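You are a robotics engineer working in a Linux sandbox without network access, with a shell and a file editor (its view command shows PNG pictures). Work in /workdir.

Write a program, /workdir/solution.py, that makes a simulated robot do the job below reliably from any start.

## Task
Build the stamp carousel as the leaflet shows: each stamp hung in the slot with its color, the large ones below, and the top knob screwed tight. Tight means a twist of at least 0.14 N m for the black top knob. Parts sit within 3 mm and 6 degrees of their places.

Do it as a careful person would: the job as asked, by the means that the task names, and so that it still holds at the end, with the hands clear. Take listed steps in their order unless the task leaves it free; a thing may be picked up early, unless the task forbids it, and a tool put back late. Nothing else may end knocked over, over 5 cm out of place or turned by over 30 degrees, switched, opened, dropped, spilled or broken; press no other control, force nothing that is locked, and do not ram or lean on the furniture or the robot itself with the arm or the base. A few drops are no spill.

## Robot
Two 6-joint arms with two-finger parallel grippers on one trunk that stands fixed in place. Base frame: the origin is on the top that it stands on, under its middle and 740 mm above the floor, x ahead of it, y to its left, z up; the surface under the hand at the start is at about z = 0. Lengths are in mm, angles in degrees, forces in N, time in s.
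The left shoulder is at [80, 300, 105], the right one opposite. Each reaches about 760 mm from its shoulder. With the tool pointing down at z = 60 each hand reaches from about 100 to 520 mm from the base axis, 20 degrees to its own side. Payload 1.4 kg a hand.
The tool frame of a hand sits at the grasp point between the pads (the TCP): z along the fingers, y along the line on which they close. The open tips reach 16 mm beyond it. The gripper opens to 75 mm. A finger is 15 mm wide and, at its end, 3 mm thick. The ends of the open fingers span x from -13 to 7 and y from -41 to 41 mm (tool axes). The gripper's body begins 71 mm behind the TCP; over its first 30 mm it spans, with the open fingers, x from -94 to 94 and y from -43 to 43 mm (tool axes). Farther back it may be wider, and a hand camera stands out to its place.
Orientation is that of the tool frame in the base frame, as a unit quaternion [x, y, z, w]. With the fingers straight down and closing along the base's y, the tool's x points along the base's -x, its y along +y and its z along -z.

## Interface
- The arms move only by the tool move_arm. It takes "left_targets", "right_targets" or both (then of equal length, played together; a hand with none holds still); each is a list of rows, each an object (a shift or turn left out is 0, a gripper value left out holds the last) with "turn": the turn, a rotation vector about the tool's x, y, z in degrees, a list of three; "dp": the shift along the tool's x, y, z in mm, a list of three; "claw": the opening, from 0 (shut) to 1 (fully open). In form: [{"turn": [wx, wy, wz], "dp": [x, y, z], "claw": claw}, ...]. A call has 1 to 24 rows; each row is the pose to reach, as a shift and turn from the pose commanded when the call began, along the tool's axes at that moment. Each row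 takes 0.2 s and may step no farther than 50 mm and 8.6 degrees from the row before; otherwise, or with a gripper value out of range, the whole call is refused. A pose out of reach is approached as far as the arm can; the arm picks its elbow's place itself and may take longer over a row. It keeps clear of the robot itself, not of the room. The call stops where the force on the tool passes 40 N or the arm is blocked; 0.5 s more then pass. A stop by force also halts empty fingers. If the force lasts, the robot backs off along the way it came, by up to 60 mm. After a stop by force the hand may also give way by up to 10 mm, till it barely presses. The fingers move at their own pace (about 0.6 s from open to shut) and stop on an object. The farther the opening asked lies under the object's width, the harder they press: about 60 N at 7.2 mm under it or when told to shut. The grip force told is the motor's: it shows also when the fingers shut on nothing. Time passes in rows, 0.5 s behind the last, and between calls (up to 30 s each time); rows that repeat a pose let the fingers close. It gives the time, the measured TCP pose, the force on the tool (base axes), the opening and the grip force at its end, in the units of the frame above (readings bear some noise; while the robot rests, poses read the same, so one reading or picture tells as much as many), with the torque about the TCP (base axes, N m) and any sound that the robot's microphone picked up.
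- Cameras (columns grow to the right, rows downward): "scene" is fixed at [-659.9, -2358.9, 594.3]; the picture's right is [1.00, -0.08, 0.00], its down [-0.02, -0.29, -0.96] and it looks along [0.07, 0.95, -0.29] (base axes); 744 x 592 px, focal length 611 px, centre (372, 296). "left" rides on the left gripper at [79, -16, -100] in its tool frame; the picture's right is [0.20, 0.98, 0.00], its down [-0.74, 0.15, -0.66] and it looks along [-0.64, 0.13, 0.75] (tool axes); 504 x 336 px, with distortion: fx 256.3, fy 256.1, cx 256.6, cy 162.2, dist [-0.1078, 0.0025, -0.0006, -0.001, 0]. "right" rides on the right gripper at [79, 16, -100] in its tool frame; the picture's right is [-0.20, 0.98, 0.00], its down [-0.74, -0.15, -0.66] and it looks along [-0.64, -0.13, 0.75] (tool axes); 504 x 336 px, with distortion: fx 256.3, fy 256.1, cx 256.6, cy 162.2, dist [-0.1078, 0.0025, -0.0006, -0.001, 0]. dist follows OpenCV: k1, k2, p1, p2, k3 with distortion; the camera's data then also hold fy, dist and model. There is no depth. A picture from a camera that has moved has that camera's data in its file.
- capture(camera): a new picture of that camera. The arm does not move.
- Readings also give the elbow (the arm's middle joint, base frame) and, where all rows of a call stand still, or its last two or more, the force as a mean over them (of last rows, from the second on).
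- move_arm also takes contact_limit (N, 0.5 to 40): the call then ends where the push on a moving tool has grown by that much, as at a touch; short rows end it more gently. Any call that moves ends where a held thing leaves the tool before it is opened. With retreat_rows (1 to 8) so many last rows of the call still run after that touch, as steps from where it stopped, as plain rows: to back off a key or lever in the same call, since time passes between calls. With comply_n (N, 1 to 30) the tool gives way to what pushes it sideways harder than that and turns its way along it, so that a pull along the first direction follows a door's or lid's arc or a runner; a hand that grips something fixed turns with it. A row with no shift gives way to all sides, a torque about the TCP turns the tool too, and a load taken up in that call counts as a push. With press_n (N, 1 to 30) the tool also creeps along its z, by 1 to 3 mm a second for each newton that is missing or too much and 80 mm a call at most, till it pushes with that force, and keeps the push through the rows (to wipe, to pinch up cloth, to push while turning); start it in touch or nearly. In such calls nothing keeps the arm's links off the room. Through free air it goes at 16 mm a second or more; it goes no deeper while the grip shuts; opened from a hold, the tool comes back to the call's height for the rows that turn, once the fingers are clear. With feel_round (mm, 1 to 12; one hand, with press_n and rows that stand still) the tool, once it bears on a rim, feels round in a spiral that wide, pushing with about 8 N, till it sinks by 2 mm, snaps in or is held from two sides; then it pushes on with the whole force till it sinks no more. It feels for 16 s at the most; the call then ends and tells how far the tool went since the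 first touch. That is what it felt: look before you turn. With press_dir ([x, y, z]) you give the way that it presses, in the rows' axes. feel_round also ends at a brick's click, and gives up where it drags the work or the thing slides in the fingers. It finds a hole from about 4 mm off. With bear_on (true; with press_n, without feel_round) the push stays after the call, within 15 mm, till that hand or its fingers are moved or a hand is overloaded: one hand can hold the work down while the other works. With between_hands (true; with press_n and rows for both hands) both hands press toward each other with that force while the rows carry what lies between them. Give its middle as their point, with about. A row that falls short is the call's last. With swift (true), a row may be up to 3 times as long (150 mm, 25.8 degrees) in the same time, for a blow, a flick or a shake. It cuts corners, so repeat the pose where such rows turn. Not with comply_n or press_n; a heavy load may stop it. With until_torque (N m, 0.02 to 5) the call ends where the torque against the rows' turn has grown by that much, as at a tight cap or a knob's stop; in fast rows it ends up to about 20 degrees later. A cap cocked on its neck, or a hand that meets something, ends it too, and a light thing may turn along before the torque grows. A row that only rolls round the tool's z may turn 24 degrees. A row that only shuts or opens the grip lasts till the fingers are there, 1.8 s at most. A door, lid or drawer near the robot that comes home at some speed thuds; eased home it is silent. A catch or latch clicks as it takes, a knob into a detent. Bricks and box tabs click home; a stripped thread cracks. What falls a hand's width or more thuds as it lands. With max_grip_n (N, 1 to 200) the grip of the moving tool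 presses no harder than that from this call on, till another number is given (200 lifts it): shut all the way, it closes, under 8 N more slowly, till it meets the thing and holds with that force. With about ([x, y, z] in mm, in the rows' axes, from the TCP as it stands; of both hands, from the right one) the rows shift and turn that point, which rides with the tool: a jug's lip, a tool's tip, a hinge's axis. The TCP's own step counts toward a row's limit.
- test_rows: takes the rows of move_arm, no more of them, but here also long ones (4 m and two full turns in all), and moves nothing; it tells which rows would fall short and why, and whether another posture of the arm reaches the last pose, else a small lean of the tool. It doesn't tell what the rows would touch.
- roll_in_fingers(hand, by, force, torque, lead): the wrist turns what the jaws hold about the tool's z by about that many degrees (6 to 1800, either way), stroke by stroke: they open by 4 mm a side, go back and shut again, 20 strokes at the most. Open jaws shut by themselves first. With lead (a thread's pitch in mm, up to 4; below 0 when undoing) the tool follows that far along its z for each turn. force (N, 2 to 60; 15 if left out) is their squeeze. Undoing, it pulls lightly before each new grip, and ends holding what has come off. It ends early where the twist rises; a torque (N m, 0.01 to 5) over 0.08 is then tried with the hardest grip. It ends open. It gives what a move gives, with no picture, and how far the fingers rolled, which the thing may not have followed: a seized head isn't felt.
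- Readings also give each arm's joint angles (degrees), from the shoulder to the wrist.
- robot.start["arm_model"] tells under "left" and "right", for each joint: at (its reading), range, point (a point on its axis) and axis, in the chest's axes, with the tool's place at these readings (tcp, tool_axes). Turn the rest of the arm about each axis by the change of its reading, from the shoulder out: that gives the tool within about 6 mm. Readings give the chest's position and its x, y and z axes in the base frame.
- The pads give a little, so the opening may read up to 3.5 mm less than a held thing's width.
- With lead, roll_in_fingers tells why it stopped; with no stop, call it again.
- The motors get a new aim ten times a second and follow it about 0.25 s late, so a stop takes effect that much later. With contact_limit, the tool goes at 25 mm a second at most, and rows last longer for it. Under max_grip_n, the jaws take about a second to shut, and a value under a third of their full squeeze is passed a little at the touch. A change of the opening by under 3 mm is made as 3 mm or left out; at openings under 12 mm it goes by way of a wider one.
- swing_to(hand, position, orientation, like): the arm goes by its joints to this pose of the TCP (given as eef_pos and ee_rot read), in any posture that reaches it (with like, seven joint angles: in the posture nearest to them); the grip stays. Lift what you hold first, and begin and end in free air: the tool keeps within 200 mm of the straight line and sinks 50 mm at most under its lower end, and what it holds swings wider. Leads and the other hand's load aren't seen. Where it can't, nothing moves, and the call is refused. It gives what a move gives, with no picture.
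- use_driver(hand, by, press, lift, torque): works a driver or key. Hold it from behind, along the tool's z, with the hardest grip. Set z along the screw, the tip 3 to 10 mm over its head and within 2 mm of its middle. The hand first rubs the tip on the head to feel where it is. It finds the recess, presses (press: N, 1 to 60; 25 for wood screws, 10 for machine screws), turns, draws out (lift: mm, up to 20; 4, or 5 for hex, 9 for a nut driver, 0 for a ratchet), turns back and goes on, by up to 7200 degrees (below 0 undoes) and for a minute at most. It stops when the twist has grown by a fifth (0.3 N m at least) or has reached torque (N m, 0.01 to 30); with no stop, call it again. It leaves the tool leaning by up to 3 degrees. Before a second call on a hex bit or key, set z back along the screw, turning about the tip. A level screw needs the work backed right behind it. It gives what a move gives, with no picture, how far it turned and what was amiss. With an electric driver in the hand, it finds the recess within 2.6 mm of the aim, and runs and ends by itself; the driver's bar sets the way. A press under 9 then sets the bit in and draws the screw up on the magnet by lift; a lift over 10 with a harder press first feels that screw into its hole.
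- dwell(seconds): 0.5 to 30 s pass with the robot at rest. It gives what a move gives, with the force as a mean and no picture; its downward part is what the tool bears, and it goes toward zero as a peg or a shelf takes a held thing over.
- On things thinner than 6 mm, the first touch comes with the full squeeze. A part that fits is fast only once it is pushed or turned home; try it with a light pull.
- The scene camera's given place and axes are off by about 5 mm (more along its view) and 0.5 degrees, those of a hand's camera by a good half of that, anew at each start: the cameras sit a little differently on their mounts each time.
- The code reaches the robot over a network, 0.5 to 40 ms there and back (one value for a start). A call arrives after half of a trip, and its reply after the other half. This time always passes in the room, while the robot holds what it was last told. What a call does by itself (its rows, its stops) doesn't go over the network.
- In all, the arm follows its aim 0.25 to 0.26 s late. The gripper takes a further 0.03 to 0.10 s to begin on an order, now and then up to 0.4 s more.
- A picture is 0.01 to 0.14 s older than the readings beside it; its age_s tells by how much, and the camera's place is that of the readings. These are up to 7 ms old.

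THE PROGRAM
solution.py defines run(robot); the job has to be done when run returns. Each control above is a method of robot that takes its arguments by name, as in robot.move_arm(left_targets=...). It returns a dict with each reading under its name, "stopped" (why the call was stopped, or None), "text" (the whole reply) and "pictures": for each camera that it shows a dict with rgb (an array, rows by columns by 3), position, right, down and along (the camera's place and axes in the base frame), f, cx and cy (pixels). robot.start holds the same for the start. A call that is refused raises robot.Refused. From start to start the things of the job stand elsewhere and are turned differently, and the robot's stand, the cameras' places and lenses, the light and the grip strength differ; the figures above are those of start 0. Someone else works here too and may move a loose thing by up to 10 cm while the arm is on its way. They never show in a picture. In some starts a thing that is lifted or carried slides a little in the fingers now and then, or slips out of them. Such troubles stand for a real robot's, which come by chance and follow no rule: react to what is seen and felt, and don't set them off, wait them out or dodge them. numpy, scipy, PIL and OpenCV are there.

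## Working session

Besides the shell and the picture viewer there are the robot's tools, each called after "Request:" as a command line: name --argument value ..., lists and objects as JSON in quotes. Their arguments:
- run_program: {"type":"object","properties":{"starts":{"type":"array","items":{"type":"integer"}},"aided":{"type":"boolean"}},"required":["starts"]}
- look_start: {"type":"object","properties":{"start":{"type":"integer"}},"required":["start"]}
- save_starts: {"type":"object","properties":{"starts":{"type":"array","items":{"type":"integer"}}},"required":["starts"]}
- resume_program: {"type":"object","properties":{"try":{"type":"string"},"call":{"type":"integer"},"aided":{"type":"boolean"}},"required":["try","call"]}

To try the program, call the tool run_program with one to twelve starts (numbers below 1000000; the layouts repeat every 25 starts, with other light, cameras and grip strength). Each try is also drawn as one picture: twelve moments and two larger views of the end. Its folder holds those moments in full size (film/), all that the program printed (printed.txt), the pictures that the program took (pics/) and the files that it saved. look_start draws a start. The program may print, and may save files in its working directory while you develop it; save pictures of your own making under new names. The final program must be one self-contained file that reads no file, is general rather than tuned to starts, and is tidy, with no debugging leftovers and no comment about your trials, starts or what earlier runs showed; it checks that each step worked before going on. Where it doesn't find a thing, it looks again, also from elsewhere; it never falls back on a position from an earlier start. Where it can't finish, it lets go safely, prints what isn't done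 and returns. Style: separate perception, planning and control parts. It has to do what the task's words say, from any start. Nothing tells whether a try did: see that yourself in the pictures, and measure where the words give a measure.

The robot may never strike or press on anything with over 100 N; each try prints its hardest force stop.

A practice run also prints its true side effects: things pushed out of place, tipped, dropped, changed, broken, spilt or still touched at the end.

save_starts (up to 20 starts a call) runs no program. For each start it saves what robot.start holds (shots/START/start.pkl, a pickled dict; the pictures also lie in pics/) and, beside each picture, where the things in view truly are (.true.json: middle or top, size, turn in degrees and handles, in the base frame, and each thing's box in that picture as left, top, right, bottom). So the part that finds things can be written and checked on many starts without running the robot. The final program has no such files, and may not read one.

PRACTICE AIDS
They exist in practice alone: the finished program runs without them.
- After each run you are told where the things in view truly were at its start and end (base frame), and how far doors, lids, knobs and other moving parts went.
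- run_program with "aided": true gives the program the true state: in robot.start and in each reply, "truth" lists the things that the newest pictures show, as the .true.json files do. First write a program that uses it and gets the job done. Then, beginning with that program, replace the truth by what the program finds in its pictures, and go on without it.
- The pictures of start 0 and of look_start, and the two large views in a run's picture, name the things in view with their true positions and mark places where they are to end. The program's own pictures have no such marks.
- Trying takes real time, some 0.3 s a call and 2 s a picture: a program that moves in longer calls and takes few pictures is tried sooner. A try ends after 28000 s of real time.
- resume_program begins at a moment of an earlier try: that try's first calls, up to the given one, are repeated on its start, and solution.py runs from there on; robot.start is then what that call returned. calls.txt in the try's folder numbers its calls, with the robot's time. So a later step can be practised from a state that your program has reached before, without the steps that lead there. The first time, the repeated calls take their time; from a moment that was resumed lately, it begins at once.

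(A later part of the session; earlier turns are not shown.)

```bash
cd /workdir; cat src/a_geometry* src/b_arm* src/c_parts*
```

```text
import copy
import functools
import itertools
from contextlib import contextmanager, suppress
from dataclasses import dataclass, field, replace

import cv2
import numpy as np
from scipy.optimize import linear_sum_assignment
from scipy.spatial.transform import Rotation

# ======================================================================================
# Geometry. Lengths are in mm, angles in degrees; poses are 4 x 4 matrices (or stacks).
# ======================================================================================

RAD = np.pi / 180
UP = np.array([0.0, 0.0, 1.0])


def rot(axis, angle):
    """Rotation matrices about the axis 0, 1 or 2, for one angle or an array of them."""
    angle = np.asarray(angle, float) * RAD
    i, j = (axis + 1) % 3, (axis + 2) % 3
    matrix = np.zeros(angle.shape + (3, 3))
    matrix[..., axis, axis] = 1
    matrix[..., i, i] = matrix[..., j, j] = np.cos(angle)
    matrix[..., j, i] = np.sin(angle)
    matrix[..., i, j] = -np.sin(angle)
    return matrix


def frame(rotation=np.eye(3), position=(0.0, 0.0, 0.0)):
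    rotation, position = np.asarray(rotation, float), np.asarray(position, float)
    pose = np.zeros(np.broadcast_shapes(rotation.shape[:-2], position.shape[:-1]) + (4, 4))
    pose[..., :3, :3] = rotation
    pose[..., :3, 3] = position
    pose[..., 3, 3] = 1
    return pose


def standing(x, y, z=0.0, yaw=0.0):
    return frame(rot(2, yaw), np.stack(np.broadcast_arrays(x, y, z), -1))


def inverse(pose):
    back = np.swapaxes(pose[..., :3, :3], -1, -2)
    return frame(back, -(back @ pose[..., :3, 3:])[..., 0])


def apply(pose, points):
    """Points (n x 3) of a pose's frame in the parent frame, for each pose of a stack."""
    return np.asarray(points, float) @ np.swapaxes(pose[..., :3, :3], -1, -2) + pose[..., None, :3, 3]


def shifted(pose, shift):
    return frame(pose[..., :3, :3], pose[..., :3, 3] + shift)


def from_twist(twist):
    """The pose for a shift and a rotation vector, given as six numbers."""
    return frame(Rotation.from_rotvec(twist[..., 3:], degrees=True).as_matrix(), twist[..., :3])


def to_twist(pose):
    return np.concatenate([pose[..., :3, 3], Rotation.from_matrix(pose[..., :3, :3]).as_rotvec(degrees=True)], -1)


def gap(a, b):
    """Distance and angle between two poses."""
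    twist = to_twist(inverse(a) @ b)
    return np.linalg.norm(twist[:3]), np.linalg.norm(twist[3:])


def between(a, b, shares):
    """Poses on the straight way from a to b."""
    return a @ from_twist(np.outer(shares, to_twist(inverse(a) @ b)))


def heading(vector):
    return np.arctan2(vector[..., 1], vector[..., 0]) / RAD


def direction(angle):
    return rot(2, angle)[..., 0]


def yaw_of(pose):
    return heading(pose[..., :3, 0])


def lean_of(pose):
    return np.arccos(np.clip(pose[..., 2, 2], -1, 1)) / RAD


def wrap(angle, period=360):
    return (angle + period / 2) % period - period / 2


def unit(vectors):
    return vectors / np.maximum(np.linalg.norm(vectors, axis=-1, keepdims=True), 1e-9)


def circle(radius, z=0.0, count=32, centre=(0.0, 0.0)):
    return direction(np.arange(count) * 360 / count) * radius + [centre[0], centre[1], z]


def box(x, y, z):
    return np.array(list(itertools.product(x, y, z)), float)


def column(points):
    """The upright cylinder (x, y, radius, bottom, top) around the points."""
    centre = (points.min(0) + points.max(0)) / 2
    return np.r_[centre[:2], np.linalg.norm(points[:, :2] - centre[:2], axis=1).max(),
                 points[:, 2].min(), points[:, 2].max()]


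# ======================================================================================
# The arms. Joints are counted so that both arms are alike, each in the frame of its base.
# ======================================================================================

SIDES = {"left": 1, "right": -1}
JOINT_LOW = np.array([-148.0, -88.0, 2.0, -88.0, -88.0, -118.0])
JOINT_HIGH = np.array([148.0, 118.0, 175.0, 88.0, 88.0, 118.0])
JOINT_LEVERS = np.array([7, 7, 6, 4, 4, 2.5])
SHOULDER = np.array([20.0, 0.0, 105.0])
UPPER_ARM, FOREARM, FOREARM_BEND, WRIST = 264.0, 252.24, 13.76, 74.0
TOOL_OFFSET = np.array([44.0, 0.0, 166.3])
FULL_OPENING, SHUT = 75.0, 3.0
# A finger, layer by layer in the tool's frame: z, its least x and its thickness.
FINGER = np.array([(-64, -56, 26), (-45, -58, 21.5), (-12, -29, 7.5), (1.5, -17, 5.2), (16, -3, 2.7)])
FINGER_EDGE = 7.5


def arm_base(hand):
    return standing(60.0, 300.0 * SIDES[hand])


def links(joints):
    """The shoulder, elbow, forearm's end and wrist, and the pose of the tool."""
    q = np.moveaxis(np.asarray(joints, float), -1, 0)
    swivel = rot(2, q[0])
    palm = swivel @ rot(1, q[1] + q[2] + q[3])
    shoulder = swivel @ SHOULDER
    elbow = shoulder + (swivel @ rot(1, q[1]))[..., 2] * UPPER_ARM
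    knuckle = elbow + (swivel @ rot(1, q[1] + q[2] - FOREARM_BEND))[..., 2] * FOREARM
    wrist = knuckle + palm[..., 2] * WRIST
    rotation = palm @ rot(0, q[4]) @ rot(2, q[5])
    return np.stack([shoulder, elbow, knuckle, wrist], -2), frame(rotation, wrist + rotation @ TOOL_OFFSET)


def solve_joints(pose):
    """The joints for a pose of the tool, elbow up; NaN where the arm is too short."""
    wrist = pose[..., :3, 3] - pose[..., :3, :3] @ TOOL_OFFSET
    swivel = heading(wrist)
    turn = rot(2, -swivel) @ pose[..., :3, :3]
    pitch = np.arctan2(turn[..., 0, 2], turn[..., 2, 2]) / RAD % 360
    out = np.hypot(wrist[..., 0], wrist[..., 1]) - SHOULDER[0] - WRIST * np.sin(pitch * RAD)
    up = wrist[..., 2] - SHOULDER[2] - WRIST * np.cos(pitch * RAD)
    cosine = (out ** 2 + up ** 2 - UPPER_ARM ** 2 - FOREARM ** 2) / (2 * UPPER_ARM * FOREARM)
    bend = np.arccos(np.where(abs(cosine) < 1, cosine, np.nan))
    lift = (np.arctan2(out, up) - np.arctan2(FOREARM * np.sin(bend), UPPER_ARM + FOREARM * cosine)) / RAD
    elbow = bend / RAD + FOREARM_BEND
    sway = np.arcsin(np.clip(-turn[..., 1, 2], -1, 1)) / RAD
    roll = np.arctan2(turn[..., 1, 0], turn[..., 1, 1]) / RAD
    return np.stack([swivel, lift, elbow, pitch - lift - elbow, sway, roll], -1)


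def joint_room(joints):
    """How far the joints are from their nearest limit; negative where there is no solution."""
    return np.nan_to_num(np.minimum(joints - JOINT_LOW, JOINT_HIGH - joints).min(-1), nan=-90)


def gravity_load(joints, own=1.0, payload=0.0):
    """The torque in N m on each joint from the arm's own weight and from a payload in kg."""
    points, tool = links(joints)
    shoulder, elbow, knuckle, wrist = np.moveaxis(points, -2, 0)
    weights = [((shoulder + elbow) / 2, 1.2), ((elbow + knuckle) / 2, 1.0), (knuckle, 0.4), (wrist, 0.4),
               (wrist + 60 * tool[..., :3, 2], 0.6)]
    weights = [(centre, own * mass) for centre, mass in weights] + [(tool[..., :3, 3], payload)]
    pitch_axis = rot(2, joints[..., 0])[..., 1]
    sway_axis = np.cross(pitch_axis, wrist - knuckle) / WRIST
    load = np.zeros(joints.shape)
    for joint, pivot, axis, first in ((1, shoulder, pitch_axis, 0), (2, elbow, pitch_axis, 1),
                                      (3, knuckle, pitch_axis, 3), (4, wrist, sway_axis, 4)):
        moment = sum((centre - pivot) * mass for centre, mass in weights[first:]) * 9.81e-3
        load[..., joint] = moment[..., 0] * axis[..., 1] - moment[..., 1] * axis[..., 0]
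    return load


def finger_hulls(opening):
    corners = np.array([corner for z, back, thick in FINGER for corner in
                        ((back, 0, z), (back, 3, z), (FINGER_EDGE, 0, z), (FINGER_EDGE, thick, z))])
    return [(corners + [0, opening / 2, 0]) * [1, side, 1] for side in (-1, 1)]


def tool_pose(position, yaw, tilt):
    """The tool pointing down, then tilted toward the heading yaw; the jaws close level."""
    return frame(rot(2, yaw) @ rot(1, 180 - np.asarray(tilt, float)), position)


class ArmModel:
    """Where the tool and its camera truly are for given readings of the joints."""

    BASE, OFFSET, FLEX, PLAY, MOUNT = (slice(start, start + 6) for start in range(0, 30, 6))
    USUAL = np.r_[np.zeros(12), 0, 0.04, 0.04, 0.3, 0.75, 0, -0.18, -0.05, -0.05, -0.05, -0.14, -0.1, np.zeros(6)]
    SPREAD = np.r_[15, 10, 5, 1.5, 1.5, 0.01, 2, 2, 2, 4, 3, 3, 0.001, 0.03, 0.03, 0.3, 0.4, 0.001,
                   0.08, 0.06, 0.06, 0.08, 0.08, 0.08, 2.5, 2.5, 2.5, 0.4, 0.4, 0.4]

    def __init__(self, hand, errors=USUAL):
        self.hand = hand
        self.revise(errors)

    def revise(self, errors):
        side = SIDES[self.hand]
        axes = np.c_[[0.203 * side, 0.979, 0], [-0.739, 0.152 * side, -0.656], [-0.642, 0.134 * side, 0.755]]
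        mount = frame(Rotation.from_matrix(axes).as_matrix(), [79, -16 * side, -100])
        self.errors = errors
        self.base = arm_base(self.hand) @ from_twist(errors[self.BASE])
        self.mount = mount @ from_twist(errors[self.MOUNT])

    def _slip(self, joints, sense):
        errors = self.errors
        return errors[self.OFFSET] + errors[self.FLEX] * gravity_load(joints) + errors[self.PLAY] * sense

    def links(self, joints, sense=0.0):
        """sense is, for each joint, the way that its motor last pushed (-1 to 1)."""
        points, tool = links(joints + self._slip(joints, sense))
        return apply(self.base, points), self.base @ tool

    def tool(self, joints, sense=0.0):
        return self.links(joints, sense)[1]

    def camera(self, joints, sense=0.0):
        return self.tool(joints, sense) @ self.mount

    def joints(self, pose, sense=0.0):
        true = solve_joints(inverse(self.base) @ pose)
        return true - self._slip(true - self.errors[self.OFFSET], sense)


# ======================================================================================
# The kit. A part's frame is on its axis, in its underside, with z up.
# ======================================================================================

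@dataclass
class Solid:
    """A convex piece of a part. One without paint only hides what is behind it."""
    points: np.ndarray
    paint: str

    def may_hide(self, other, eye):
        """Pieces are stacked along z, so the one on the eye's side of their border is in front."""
        low, high = self.points[:, 2].min(), self.points[:, 2].max()
        if low >= other.points[:, 2].max() - 0.01:
            return eye[2] > low
        return high <= other.points[:, 2].min() + 0.01 and eye[2] < high


@dataclass
class Mark:
    """An edge on a face: its points, the way out of its paint and the way the face looks."""
    points: np.ndarray
    outward: np.ndarray
    facing: np.ndarray
    paint: str


@dataclass
class Shape:
    """What can be seen of a part, the middle of its most striking piece, and what else is in the way."""
    solids: list
    marks: list
    middle: float
    discs: list = field(default_factory=list)

    @property
    def bulk(self):
        return [solid.points for solid in self.solids] + self.discs

    @property
    def points(self):
        return np.concatenate(self.bulk)

    def cloud(self):
        """Points all through the part, near enough together to stand for it in tests of room."""
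        points = np.concatenate([(share * hull[:, None] + (1 - share) * hull).reshape(-1, 3)
                                 for share in (1, 0.75, 0.5) for hull in self.bulk])
        return points[np.unique(points // max(9, self.radius / 5), axis=0, return_index=True)[1]]

    @property
    def radius(self):
        return np.linalg.norm(self.points[:, :2], axis=1).max()


def turned(paint, *rings, count=32):
    """A convex solid of revolution through the (radius, z) rings."""
    return Solid(np.concatenate([circle(radius, z, count) for radius, z in rings]), paint)


def ring(paint, radius, z, count=16, centre=(0.0, 0.0)):
    return Mark(circle(radius, z, count, centre), circle(1, 0, count), np.tile(UP, (count, 1)), paint)


BORE, NECK, BLOCK_TOP, PLATE_TOP, HUB_RADIUS, HUB_TOP = 4.5, 4.2, 15.3, 4.0, 12.0, 30.0
SLOT_HALF_WIDTH, SLOT_DEPTH, SEAT_INSET, DOT_RADIUS, DOT_INSET = 5.25, 23.25, 18.5, 8.5, 40.5
FOOT_RADIUS, FOOT_TOP, POST_RADIUS, POST_TOP, KNOB_START, PITCH = 60.0, 18.0, 4.0, 208.0, 204.0, 1.25


def stamp_shape(half_length, half_width, head_radius, head_bottom):
    top = head_bottom + 18.5
    return Shape([Solid(box((-half_length, half_length), (-half_width, half_width), (0, BLOCK_TOP)), "wood"),
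                  turned("handle", (7.5, BLOCK_TOP), (NECK, 21)),
                  turned("handle", (NECK, 21), (NECK, head_bottom)),
                  turned("handle", (head_radius, head_bottom), (head_radius, top - 5.6),
                         (0.78 * head_radius, top - 1.7), (0.65 * head_radius, top))], [], head_bottom + 8)


def wheel_shape(radius, slots):
    marks = [ring("bore", BORE, HUB_TOP), ring("plate", HUB_RADIUS, HUB_TOP, 24)]
    rim = direction(np.linspace(9, 360 / slots - 9, 12))
    flank = np.linspace(radius - SLOT_DEPTH + 5, radius - 7, 5)
    edges = np.concatenate([rim * radius, box(flank, [-SLOT_HALF_WIDTH], [0]), box(flank, [SLOT_HALF_WIDTH], [0]),
                            box([radius - SLOT_DEPTH], (-1.5, 0, 1.5), [0])]) + PLATE_TOP * UP
    outward = np.concatenate([rim, [[0, 1, 0]] * 5, [[0, -1, 0]] * 5, [[1, 0, 0]] * 3])
    for turn in rot(2, np.arange(slots) * 360 / slots):
        marks.append(ring("dot", DOT_RADIUS, PLATE_TOP, 16, turn[:2, 0] * (radius - DOT_INSET)))
        marks.append(Mark(edges @ turn.T, outward @ turn.T, np.tile(UP, (len(edges), 1)), "plate"))
    plate = turned("", (radius, 0), (radius, PLATE_TOP), (0.7 * radius, 0), (0.4 * radius, 0)).points
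    return Shape([turned("", (HUB_RADIUS, PLATE_TOP), (HUB_RADIUS, HUB_TOP - 0.1))], marks, PLATE_TOP, [plate])


def tube_shape(paint, radius, height):
    return Shape([turned(paint, (radius, 0), (radius, height))], [ring("bore", BORE, height)], 0.6 * height)


STAMPS = {"large stamp": (18.5, 10, 11.5, 44.6), "small stamp": (12, 7.9, 9.5, 38.6)}
WHEELS = {"large wheel": (87.5, 8), "small wheel": (70.0, 6)}
SHAPES = {**{kind: stamp_shape(*sizes) for kind, sizes in STAMPS.items()},
          **{kind: wheel_shape(*sizes) for kind, sizes in WHEELS.items()},
          "long sleeve": tube_shape("walnut", 11, 65), "short sleeve": tube_shape("walnut", 11, 45),
          "collar": tube_shape("brass", 14, 8),
          "knob": Shape([turned("black", (9, 0), (9, 15)), turned("black", (15, 15), (15, 26.3), (11.4, 29.3))], [], 22),
          "foot": Shape([turned("iron", (FOOT_RADIUS, 0), (FOOT_RADIUS, 8.4), (54, 10), (12, FOOT_TOP), count=64)],
                        [], 8, [turned("", (POST_RADIUS, FOOT_TOP), (POST_RADIUS, POST_TOP)).points])}
COLORS = {"red": (178, 50, 43), "orange": (211, 110, 36), "yellow": (211, 175, 41), "green": (67, 139, 65),
          "blue": (56, 84, 182), "teal": (50, 165, 160), "purple": (112, 66, 158), "pink": (229, 146, 177),
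          "black": (40, 40, 40)}
LARGE_COLORS = ("red", "orange", "yellow", "green", "blue", "teal", "purple", "pink")
SMALL_COLORS = ("red", "orange", "yellow", "green", "blue", "black")
PALETTES = {"large stamp": LARGE_COLORS, "large wheel": LARGE_COLORS,
            "small stamp": SMALL_COLORS, "small wheel": SMALL_COLORS}
COUNTS = {kind: len(PALETTES[kind]) if kind in STAMPS else 1 for kind in SHAPES}
# The leaflet: what goes on the post, in order, at which height, and which stamps a wheel carries.
SEATS = {"long sleeve": 18.0, "large wheel": 83.0, "short sleeve": 113.0, "small wheel": 158.0,
         "collar": 188.0, "knob": 196.0}
CARRIES = {"large wheel": "large stamp", "small wheel": "small stamp"}


def toppled(kind, spin, balance):
    """A part on its side with its middle over the origin: turned by spin about its axis, then tipped
    until the point of its axis at the height balance is as low as it gets."""
    shape = SHAPES[kind]
    poses = frame(rot(1, np.arange(60, 120, 0.5)) @ rot(2, spin)) @ standing(0, 0, -shape.middle)
    poses = shifted(poses, -apply(poses, shape.points)[..., 2].min(1)[:, None] * UP)
    return poses[np.argmin(apply(poses, [balance * UP])[:, 0, 2])]


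LYING = {**{kind: [toppled(kind, spin, 24) for spin in (0, 90)] for kind in STAMPS},
         **{kind: [toppled(kind, 0, 24)] for kind in ("long sleeve", "short sleeve")},
         "knob": [toppled("knob", 0, balance) for balance in (10, 20)]}


def rests_of(kind):
    """The ways in which a part can rest on the table, the two upright ones first."""
    return [rest @ turn for rest in [np.eye(4), *LYING.get(kind, ())] for turn in standing(0, 0, 0, [0, 180])]


def slot_pose(wheel, angle, out=0.0, up=0.0):
    """A stamp in the frame of a wheel of this kind: in the slot at that angle, its label outward."""
    radius, head_bottom = WHEELS[wheel][0], STAMPS[CARRIES[wheel]][3]
    return standing(0, 0, 0, angle) @ standing(radius - SEAT_INSET + out, 0, PLATE_TOP - head_bottom + up, 90)


def hung_shape(wheel, out=0.0, up=0.0):
    """A stamp at its slot, with the plate that hides some of it."""
    stamp = SHAPES[CARRIES[wheel]]
    plate = Solid(apply(inverse(slot_pose(wheel, 0, out, up)), SHAPES[wheel].discs[0]), "")
    return Shape(stamp.solids + [plate], stamp.marks, stamp.middle)
```

```bash
cd /workdir; cat src/d_view* src/e_map* src/f_find*
```

```text
# ======================================================================================
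# Perception: pictures, outlines and fitting a shape to a picture
# ======================================================================================

class View:
    """A picture of a hand camera and how its arm stood. Points are given in the camera's frame."""

    def __init__(self, picture, model, joints, sense, opening):
        self.model, self.joints, self.sense = model, joints, sense
        self.rgb = picture["rgb"].astype(np.float32)
        self.light = (self.rgb / 255) ** 2.2
        self.size = np.array(self.rgb.shape[1::-1])
        self.focal = np.array([picture["f"], picture.get("fy", picture["f"])], float)
        self.centre = np.array([picture["cx"], picture["cy"]], float)
        self.lens = np.array(picture.get("dist", np.zeros(5)), float)
        self.hidden = np.zeros(self.rgb.shape[:2], np.uint8)
        for hull in finger_hulls(opening):
            self.cover(self.hidden, apply(inverse(model.mount), hull), 4)
        self.hidden[int(0.78 * self.size[1]):, int(0.12 * self.size[0]):int(0.88 * self.size[0])] = 1

    @property
    def pose(self):
        return self.model.camera(self.joints, self.sense)

    def project(self, points):
        """Pixels of the points; what is far outside the picture stays outside."""
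        flat = points[..., :2] / np.maximum(points[..., 2:], 1.0)
        x, y = flat[..., 0], flat[..., 1]
        k1, k2, p1, p2, k3 = self.lens
        r2 = np.minimum(x * x + y * y, 2.6)
        scale = 1 + r2 * (k1 + r2 * (k2 + r2 * k3))
        near = r2 < 2.6
        bent = np.stack([x * scale + near * (2 * p1 * x * y + p2 * (r2 + 2 * x * x)),
                         y * scale + near * (2 * p2 * x * y + p1 * (r2 + 2 * y * y))], -1)
        return np.clip(bent * self.focal + self.centre, -5000, 5000)

    def locate(self, points):
        """Pixels of points that are given in the base frame, and their distances."""
        local = apply(inverse(self.pose), points.reshape(-1, 3)).reshape(points.shape)
        return np.where(local[..., 2:] > 20, self.project(local), -5000), np.linalg.norm(local, axis=-1)

    def sample(self, pixels, image=None):
        """Colors (or the values of another image of this size) at the pixels."""
        image = self.rgb if image is None else image
        shape = pixels.shape[:-1] + image.shape[2:]
        count = pixels.size // 2
        grid = np.zeros((count // 512 + 1, 512, 2), np.float32)
        grid.reshape(-1, 2)[:count] = pixels.reshape(-1, 2)
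        values = cv2.remap(image, grid, None, cv2.INTER_LINEAR, borderMode=cv2.BORDER_REPLICATE)
        return values.reshape((-1,) + image.shape[2:])[:count].reshape(shape)

    def shows(self, pixels, border=3):
        inside = np.all((pixels >= border) & (pixels < self.size - 1 - border), -1)
        at = np.clip(np.rint(pixels), 0, self.size - 1).astype(int)
        return inside & (self.hidden[at[..., 1], at[..., 0]] == 0)

    def cover(self, mask, points, margin=2):
        """Paints the convex hull of the points into the mask."""
        if points[:, 2].min() > 5:
            hull = cv2.convexHull(np.rint(self.project(points)).astype(np.int32))
            cv2.fillConvexPoly(mask, hull, 1)
            if margin:
                cv2.polylines(mask, [hull], True, 1, 2 * margin)

    def without(self, hulls, margin=2):
        """The same view with these convex things hidden as well."""
        other = copy.copy(self)
        other.hidden = self.hidden.copy()
        for points in hulls:
            self.cover(other.hidden, points, margin)
        return other


@dataclass
class Outline:
    """Samples of a shape's visible edges: where they are on the shape and in the picture."""
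    points: np.ndarray
    pixels: np.ndarray
    normals: np.ndarray
    paints: np.ndarray

    def only(self, keep):
        return Outline(self.points[keep], self.pixels[keep], self.normals[keep], self.paints[keep])


def outline(view, shape, pose, spacing=2.0):
    """The edges of a shape at this pose in the camera's frame; normals point out of the paint."""
    eye = inverse(pose)[:3, 3]
    hulls, parts = [], []
    for solid in shape.solids:
        pixels = view.project(apply(pose, solid.points))
        order = cv2.convexHull(pixels.astype(np.float32), returnPoints=False)[:, 0]
        corners = pixels[order]
        sides = np.roll(corners, -1, 0) - corners
        normals = unit(sides[:, ::-1] * [1, -1])
        hulls.append((corners, normals))
        if solid.paint:
            ends = np.r_[0, np.cumsum(np.linalg.norm(sides, axis=1))]
            count = int(np.clip(ends[-1] / spacing, 12, 160))
            along = np.interp((np.arange(count) + 0.5) / count * ends[-1], ends, np.arange(len(ends)))
            side = np.minimum(along.astype(int), len(order) - 1)
            first, second = solid.points[order[side]], solid.points[np.roll(order, -1)[side]]
            parts.append((solid, first + (second - first) * (along - side)[:, None], normals[side]))
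    for mark in shape.marks:
        seen = np.sum(unit(eye - mark.points) * mark.facing, 1) > 0.12
        points = mark.points[seen]
        step = view.project(apply(pose, points + 0.1 * np.cross(mark.facing, mark.outward)[seen]))
        pixels = view.project(apply(pose, points))
        normals = unit((step - pixels)[:, ::-1] * [1, -1])
        outward = view.project(apply(pose, points + 0.1 * mark.outward[seen])) - pixels
        parts.append((mark, points, normals * np.sign(np.sum(normals * outward, 1))[:, None]))
    kept = []
    for owner, points, normals in parts:
        pixels = view.project(apply(pose, points))
        keep = view.shows(pixels) & (apply(pose, points)[:, 2] > 20)
        for solid, (corners, sides) in zip(shape.solids, hulls):
            if solid is not owner and (solid.paint == owner.paint or solid.may_hide(owner, eye)):
                keep &= (pixels @ sides.T - np.sum(corners * sides, 1)).max(1, initial=-1) > 1.0
        kept.append((points[keep], pixels[keep], normals[keep], np.full(keep.sum(), owner.paint, object)))
    return Outline(*(np.concatenate(column) for column in zip(*kept)))


def find_edges(view, line, reach):
    """For each sample, the offset along its normal to the nearest clear edge, and its contrast."""
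    steps = np.arange(-reach - 2, reach + 2.01, 0.5)
    light = view.sample(line.pixels[:, None] + line.normals[:, None] * steps[:, None], view.light)
    shade = 255 * light ** (1 / 2.2)
    slope = np.linalg.norm(shade[:, 2:] - shade[:, :-2], axis=2)
    steps = steps[1:-1]
    peak = np.zeros(slope.shape, bool)
    peak[:, 3:-3] = (slope[:, 3:-3] >= slope[:, 2:-4]) & (slope[:, 3:-3] >= slope[:, 4:-2])
    merit = peak * slope / (slope + 15) * np.exp(-0.5 * (steps / reach) ** 2)
    best, each = merit.argmax(1), np.arange(len(merit))
    contrast = np.where(merit.max(1) > 0, slope[each, best], 0)
    rise = light[:, 2:] - light[:, :-2]
    rise = np.sum(rise * unit(rise[each, best])[:, None], 2) * (abs(steps - steps[best, None]) <= 1.5)
    weight = np.maximum(rise - 0.55 * rise.max(1, keepdims=True), 0)
    return (weight * steps).sum(1) / np.maximum(weight.sum(1), 1e-9), contrast


@dataclass
class Fit:
    """A shape's pose in the camera's frame and how well the picture supports it.

    pull is the twist by which the picture alone would move the pose on, and surprise tells how
    far the pose is from its prior, as a sum of squares in units of the slack.
    """
    pose: np.ndarray
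    information: np.ndarray
    pull: np.ndarray
    support: float
    samples: int
    surprise: float = 0.0

    @property
    def merit(self):
        return self.support - 0.004 * self.surprise


def fit_shape(view, shape, pose, slack, reaches=(5, 3, 2, 1.5), prior=None, pivot=np.eye(4)):
    """Moves the pose onto the picture's edges.

    slack gives how far the prior pose may be off, along and about the axes of a pivot on the shape.
    """
    prior = pose if prior is None else prior
    nudges = from_twist(0.01 * np.eye(6))
    scaled = to_twist(inverse(pivot) @ nudges @ pivot) / 0.01 / slack
    stiffness = scaled @ scaled.T
    for reach in reaches:
        line = outline(view, shape, pose)
        if len(line.points) < 10:
            return Fit(pose, np.zeros((6, 6)), np.zeros(6), 0.0, 0)
        offsets, contrast = find_edges(view, line, reach)
        moved = view.project(apply(pose @ nudges, line.points))
        jacobian = np.sum((moved - line.pixels) * line.normals, 2).T / 0.01
        trust = contrast ** 2 / (contrast ** 2 + 8.0 ** 2) / 0.5 ** 2
        away, step = to_twist(inverse(prior) @ pose), np.zeros(6)
        for scale in np.geomspace(reach * 0.6, max(0.35, reach * 0.15), 5):
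            weight = trust / (1 + ((offsets - jacobian @ step) / scale) ** 2) ** 2
            information = jacobian.T @ (jacobian * weight[:, None])
            step = np.linalg.solve(information + stiffness, jacobian.T @ (weight * offsets) - stiffness @ away)
        pose = pose @ from_twist(step)
    support = np.mean((abs(offsets - jacobian @ step) < 0.8) & (contrast > 5))
    pull = np.linalg.solve(information + 0.01 * np.eye(6), jacobian.T @ (weight * (offsets - jacobian @ step)))
    return Fit(pose, information, pull, support, len(offsets), (away + step) @ stiffness @ (away + step))


def best_fit(fits, enough):
    """The best of these fits, which are made one by one until one is good enough."""
    best = next(fits)
    while best.merit < enough and (fit := next(fits, None)):
        best = max(best, fit, key=lambda fit: fit.merit)
    return best


# ======================================================================================
# Perception: one map of the table and the errors of both arms, from all that was seen
# ======================================================================================

class Place:
    """Where a part rested for a while: its x, y and yaw are refined as it is seen."""

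    def __init__(self, pose, rest=np.eye(4)):
        level = pose @ inverse(rest)
        self.values, self.rest = np.r_[level[:2, 3], yaw_of(level)], rest

    @property
    def pose(self):
        return standing(*self.values[:2], 0, self.values[2]) @ self.rest


class Attached:
    """Where a part is that rides on something else with a pose: a hand, the post or a wheel."""

    def __init__(self, base, offset):
        self.base, self.offset = base, offset

    @property
    def pose(self):
        return self.base.pose @ self.offset


class Sighting:
    """The fit of a part at a place in one picture."""

    FLOOR = np.diag(np.square([0.3, 0.3, 0.3, 0.12, 0.12, 0.12]))

    def __init__(self, view, fit, place):
        self.model, self.joints, self.sense = view.model, view.joints, view.sense
        self.back, self.pull, self.place, self.rest = inverse(fit.pose), fit.pull, place, place.rest
        spread = np.linalg.inv(0.25 * fit.information + 1e-4 * np.eye(6)) + self.FLOOR
        self.scale = np.linalg.inv(np.linalg.cholesky(spread))


class Map:
    def __init__(self):
        self.models = {hand: ArmModel(hand) for hand in SIDES}
        self.sightings = []

    def knows(self, model):
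        """Whether this arm's camera has seen enough to tell how the arm truly stands."""
        return len({tuple(sighting.joints) for sighting in self.sightings if sighting.model is model}) >= 3

    @staticmethod
    def _misses(model, sightings):
        """How far each sighting lies from the map, in units of its own uncertainty, and the
        slopes of that by the model's errors and by the place's values."""
        joints, senses, backs, pulls, scales, rests, values = map(np.array, zip(*[
            (one.joints, one.sense, one.back, one.pull, one.scale, one.rest, one.place.values) for one in sightings]))

        def misses(errors, values):
            cameras = ArmModel(model.hand, errors).camera(joints, senses)
            seen = inverse(cameras) @ standing(values[:, 0], values[:, 1], 0, values[:, 2]) @ rests
            return np.einsum("nij,nj->ni", scales, to_twist(backs @ seen) - pulls)

        now = misses(model.errors, values)
        nudged = [misses(model.errors + row[:-3], values + row[-3:]) for row in 0.001 * np.eye(len(model.errors) + 3)]
        return now, np.moveaxis(nudged - now, 0, -1) / 0.001

    def adjust(self, tolerances=(3,)):
        """Refines places and arm models; sightings far beyond the tolerance count for little."""
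        places = list(dict.fromkeys(sighting.place for sighting in self.sightings))
        count = len(ArmModel.USUAL)
        index = {place: 2 * count + 3 * number + np.arange(3) for number, place in enumerate(places)}
        firmness = np.r_[np.tile(ArmModel.SPREAD, 2) ** -2.0, np.full(3 * len(places), 1e-4)]
        for tolerance in tolerances:
            normal, moment = np.diag(firmness), np.zeros(len(firmness))
            for first, model in zip((0, count), self.models.values()):
                moment[first:first + count] = (ArmModel.USUAL - model.errors) / ArmModel.SPREAD ** 2
                own = [sighting for sighting in self.sightings if sighting.model is model]
                for sighting, miss, slope in zip(own, *self._misses(model, own)) if own else ():
                    used = np.r_[first:first + count, index[sighting.place]]
                    weight = 1 / (1 + miss @ miss / tolerance ** 2)
                    normal[np.ix_(used, used)] += weight * slope.T @ slope
                    moment[used] -= weight * slope.T @ miss
            step = np.linalg.solve(normal, moment)
            for first, model in zip((0, count), self.models.values()):
                model.revise(model.errors + step[first:first + count])
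            for place in places:
                place.values = place.values + step[index[place]]


# ======================================================================================
# Perception: searching pictures for parts and reading their colors
# ======================================================================================

def table_grid(x, y, step):
    """Points (rows x columns x 3) on the table between these bounds."""
    return np.stack(np.meshgrid(np.arange(*x, step), np.arange(*y, step), [0.0], indexing="ij"), -1)[:, :, 0]


def peaks(grid, merit, apart, least):
    """The grid's points where the merit is the highest within so many steps, best first."""
    merit = merit.astype(np.float32)
    top = (merit >= cv2.dilate(merit, np.ones((2 * apart + 1,) * 2))) & (merit > least)
    return grid[top][np.argsort(-merit[top])]


def disc_sums(values, weights, radius):
    """Over a disc around each cell: the weighted sum, the weights' sum and the area."""
    disc = cv2.getStructuringElement(cv2.MORPH_ELLIPSE, (2 * int(radius) + 1,) * 2).astype(np.float32)
    return np.array([cv2.filter2D(np.float32(cells), -1, disc, borderType=cv2.BORDER_CONSTANT)
                     for cells in (values * weights, weights)] + [np.full(values.shape, disc.sum())])


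def find_wheel(view, kind, grid):
    """The best fit of a wheel anywhere on the table, even if the camera's place is known badly."""
    radius, slots = WHEELS[kind]
    cells = radius / (grid[1, 0, 0] - grid[0, 0, 0])
    pixels, distance = view.locate(grid)
    shade, shown = np.log(view.sample(pixels)[..., 2] + 10), view.shows(pixels) & (distance < 750)
    disc = disc_sums(shade, shown, cells)
    rim = disc_sums(shade, shown, 1.25 * cells) - disc
    contrast = disc[0] / np.maximum(disc[1], 1) - rim[0] / np.maximum(rim[1], 1)
    angles, fits = np.arange(0, 360, 2.5), []
    for spot in peaks(grid, contrast * (disc[1] > 0.55 * disc[2]) * (rim[1] > 0.4 * rim[2]), int(cells), 0.22)[:2]:
        pixels = view.locate(spot + direction(angles) * [[[radius - DOT_INSET]], [[radius - 12]]])[0]
        shade, shown = view.sample(pixels).min(-1), view.shows(pixels)
        wave = np.sum(shown * (np.median(shade) - shade) * np.exp(1j * slots * angles * RAD))
        pose = inverse(view.pose) @ standing(*spot, np.angle(wave, deg=True) / slots)
        fits.append(fit_shape(view, SHAPES[kind], pose, (15, 15, 25, 4, 4, 6), (9, 7, 5, 3, 2, 1.5)))
    return max((fit for fit in fits if fit.support > 0.8 and fit.samples > 120), key=lambda fit: fit.support,
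               default=None)


def blob_spots(views, grid, height, radius):
    """Places over which the pictures show a patch unlike what lies this far around it, best first."""
    total, weight = np.zeros((2,) + grid.shape[:2])
    for view in views:
        pixels, distance = view.locate(grid + height * UP)
        near = view.shows(pixels, border=8) & (distance < 700)
        pixels, distance = pixels[near], distance[near]
        stretch = np.sqrt(1 + np.sum(((pixels - view.centre) / view.focal) ** 2, 1))
        around = pixels + circle(radius, count=8)[:, None, :2] * (view.focal[0] * stretch / distance)[:, None]
        soft = cv2.GaussianBlur(np.log(view.rgb + 10), (0, 0), 0.075 * radius)
        contrast = np.sort(np.linalg.norm(view.sample(around, soft) - view.sample(pixels, soft), axis=-1), 0)[2]
        trust = np.minimum(1, (400 / distance) ** 2)
        total[near] += trust * contrast / (contrast + 0.4)
        weight[near] += trust
    return peaks(grid, cv2.GaussianBlur(total / (weight + 0.5), (0, 0), 0.06 * radius), int(radius / 4), 0.12)


def align(views, shape, poses, reach):
    """Of these poses, each shifted over the table by up to reach, the one that best meets edges."""
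    shifts = box(*[np.linspace(-reach, reach, int(reach) + 1)] * 2, [0])
    total, weight = np.zeros((2, len(poses), len(shifts)))
    for view in views:
        back = inverse(view.pose)
        for number, pose in enumerate(poses):
            line = outline(view, shape, back @ pose, spacing=3)
            if len(line.points) > 10:
                middle = apply(back @ pose, line.points).mean(0)
                pixels = line.pixels + (view.project(middle + shifts @ back[:3, :3].T) - view.project(middle))[:, None]
                step = np.clip(500 / middle[2], 1.2, 3) * line.normals
                contrast = np.linalg.norm(view.sample(pixels + step) - view.sample(pixels - step), axis=-1)
                shown = view.shows(pixels)
                total[number] += np.sum(shown * contrast / (contrast + 25), 1)
                weight[number] += shown.sum(1)
    number, best = np.unravel_index(np.argmax(total / (weight + 10)), total.shape)
    return shifted(poses[number], shifts[best])


def trial(views, kind, spot, rest):
    """How well (0 to 1) the pictures agree on a part of this kind near the spot, and its place."""
    shape = SHAPES[kind]
    if lean_of(rest) > 45:
        pose = align(views, shape, standing(*spot, np.arange(0, 360, 12)) @ rest, 20)
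        pose = align(views, shape, pose @ inverse(rest) @ standing(0, 0, 0, np.arange(-9, 10, 3)) @ rest, 4)
    else:
        pose = align(views, shape, [standing(*spot)], 30 if kind == "foot" else 14)
        if kind in STAMPS:
            pose = align(views, shape, pose @ standing(0, 0, 0, np.arange(0, 180, 15)), 4)
    fits = [fit_shape(view, shape, inverse(view.pose) @ pose, (1.5, 1.5, 1, 0.3, 0.3, 5), (3, 2, 1.5),
                      pivot=inverse(rest)) for view in views]
    weights = np.minimum([fit.samples for fit in fits], 70)
    return weights @ [fit.support for fit in fits] / (weights.sum() + 8), Place(pose, rest)


def sight_quality(view, cameras, points, border=22):
    """How well (0 to 1) each camera pose shows each point, with the lens and mask of this view."""
    local = apply(inverse(cameras), points)
    distance = np.linalg.norm(local, axis=-1)
    steep = (cameras[:, None, 2, 3] - points[:, 2]) / distance
    shown = view.shows(view.project(local), border) & (local[..., 2] > 20)
    return shown * np.minimum(1, (420 / distance) ** 2) * np.clip(steep / 0.6, 0, 1)


def patch_color(view, points, least=0.99):
    """The median color at points of the base frame; NaN if too few of them are shown."""
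    pixels = view.locate(points)[0]
    shown = view.shows(pixels)
    return np.median(view.sample(pixels[shown]), 0) if shown.mean() >= least else np.full(3, np.nan)


def handle_color(view, kind, pose):
    radius, bottom = STAMPS[kind][2:]
    return patch_color(view, apply(pose, box(*[(-0.4 * radius, 0, 0.4 * radius)] * 2, (bottom + 5, bottom + 10))))


def dot_colors(view, kind, pose):
    """The colors of a wheel's dots, free of the cast that the white between them has."""
    radius, slots = WHEELS[kind]
    patch = circle(3.5, PLATE_TOP, 8, (radius - DOT_INSET, 0))
    colors = np.array([patch_color(view, apply(pose @ turn, patch))
                       for turn in standing(0, 0, 0, np.arange(2 * slots) * 180 / slots)])
    whites = colors[1::2][np.isfinite(colors[1::2, 0])]
    return colors[::2] * 220 / (np.median(whites, 0) if len(whites) else np.nan)


def color_distances(colors, names):
    """How unlike each color is to each named one, whatever the brightness; 0 where none was seen."""
    both = np.vstack([colors, [COLORS[name] for name in names]])
    chroma = both - both.mean(1, keepdims=True)
    tints = chroma / (np.linalg.norm(chroma, axis=1) + 0.15 * both.max(1) + 3)[:, None]
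    return np.nan_to_num(np.linalg.norm(tints[:len(colors), None] - tints[len(colors):], axis=2))


def median_color(colors):
    colors = np.reshape(colors, (-1, 3))
    colors = colors[np.isfinite(colors[:, 0])]
    return np.median(colors, 0) if len(colors) else np.full(3, np.nan)


def name_colors(colors, palette):
    """A different name of the palette for each color."""
    return [palette[index] for index in linear_sum_assignment(color_distances(colors, palette) ** 2)[1]]


def shows_block(view, shape, pose):
    """Whether enough of a stamp's block is in sight to tell how it is turned."""
    return np.sum(outline(view, shape, pose).paints == "wood") >= 25


def label_evidence(view, kind, pose, shape):
    """Above 0 if the picture shows the white label on the block's -y side or bare wood on its +y side."""
    half_length, half_width = STAMPS[kind][:2]
    local = inverse(view.pose) @ pose
    eye = inverse(local)[:3, 3]
    size = abs(unit(eye)[1]) * 10 * view.focal[0] / np.linalg.norm(eye)
    view = view.without([apply(local, solid.points) for solid in shape.solids[3:]], 0)
    face = box(np.linspace(-0.75, 0.75, 9) * half_length, [np.sign(eye[1]) * half_width], (6, 8.5, 11))
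    pixels = view.project(apply(local, face))
    shown = view.shows(pixels)
    if shown.mean() < 0.6:
        return 0.0
    red, _, blue = view.sample(pixels[shown]).mean(0) + 1
    return -np.sign(eye[1]) * np.clip(blue / red - 0.56, -0.15, 0.15) * np.clip(size - 1.2, 0, 8) ** 1.5
```

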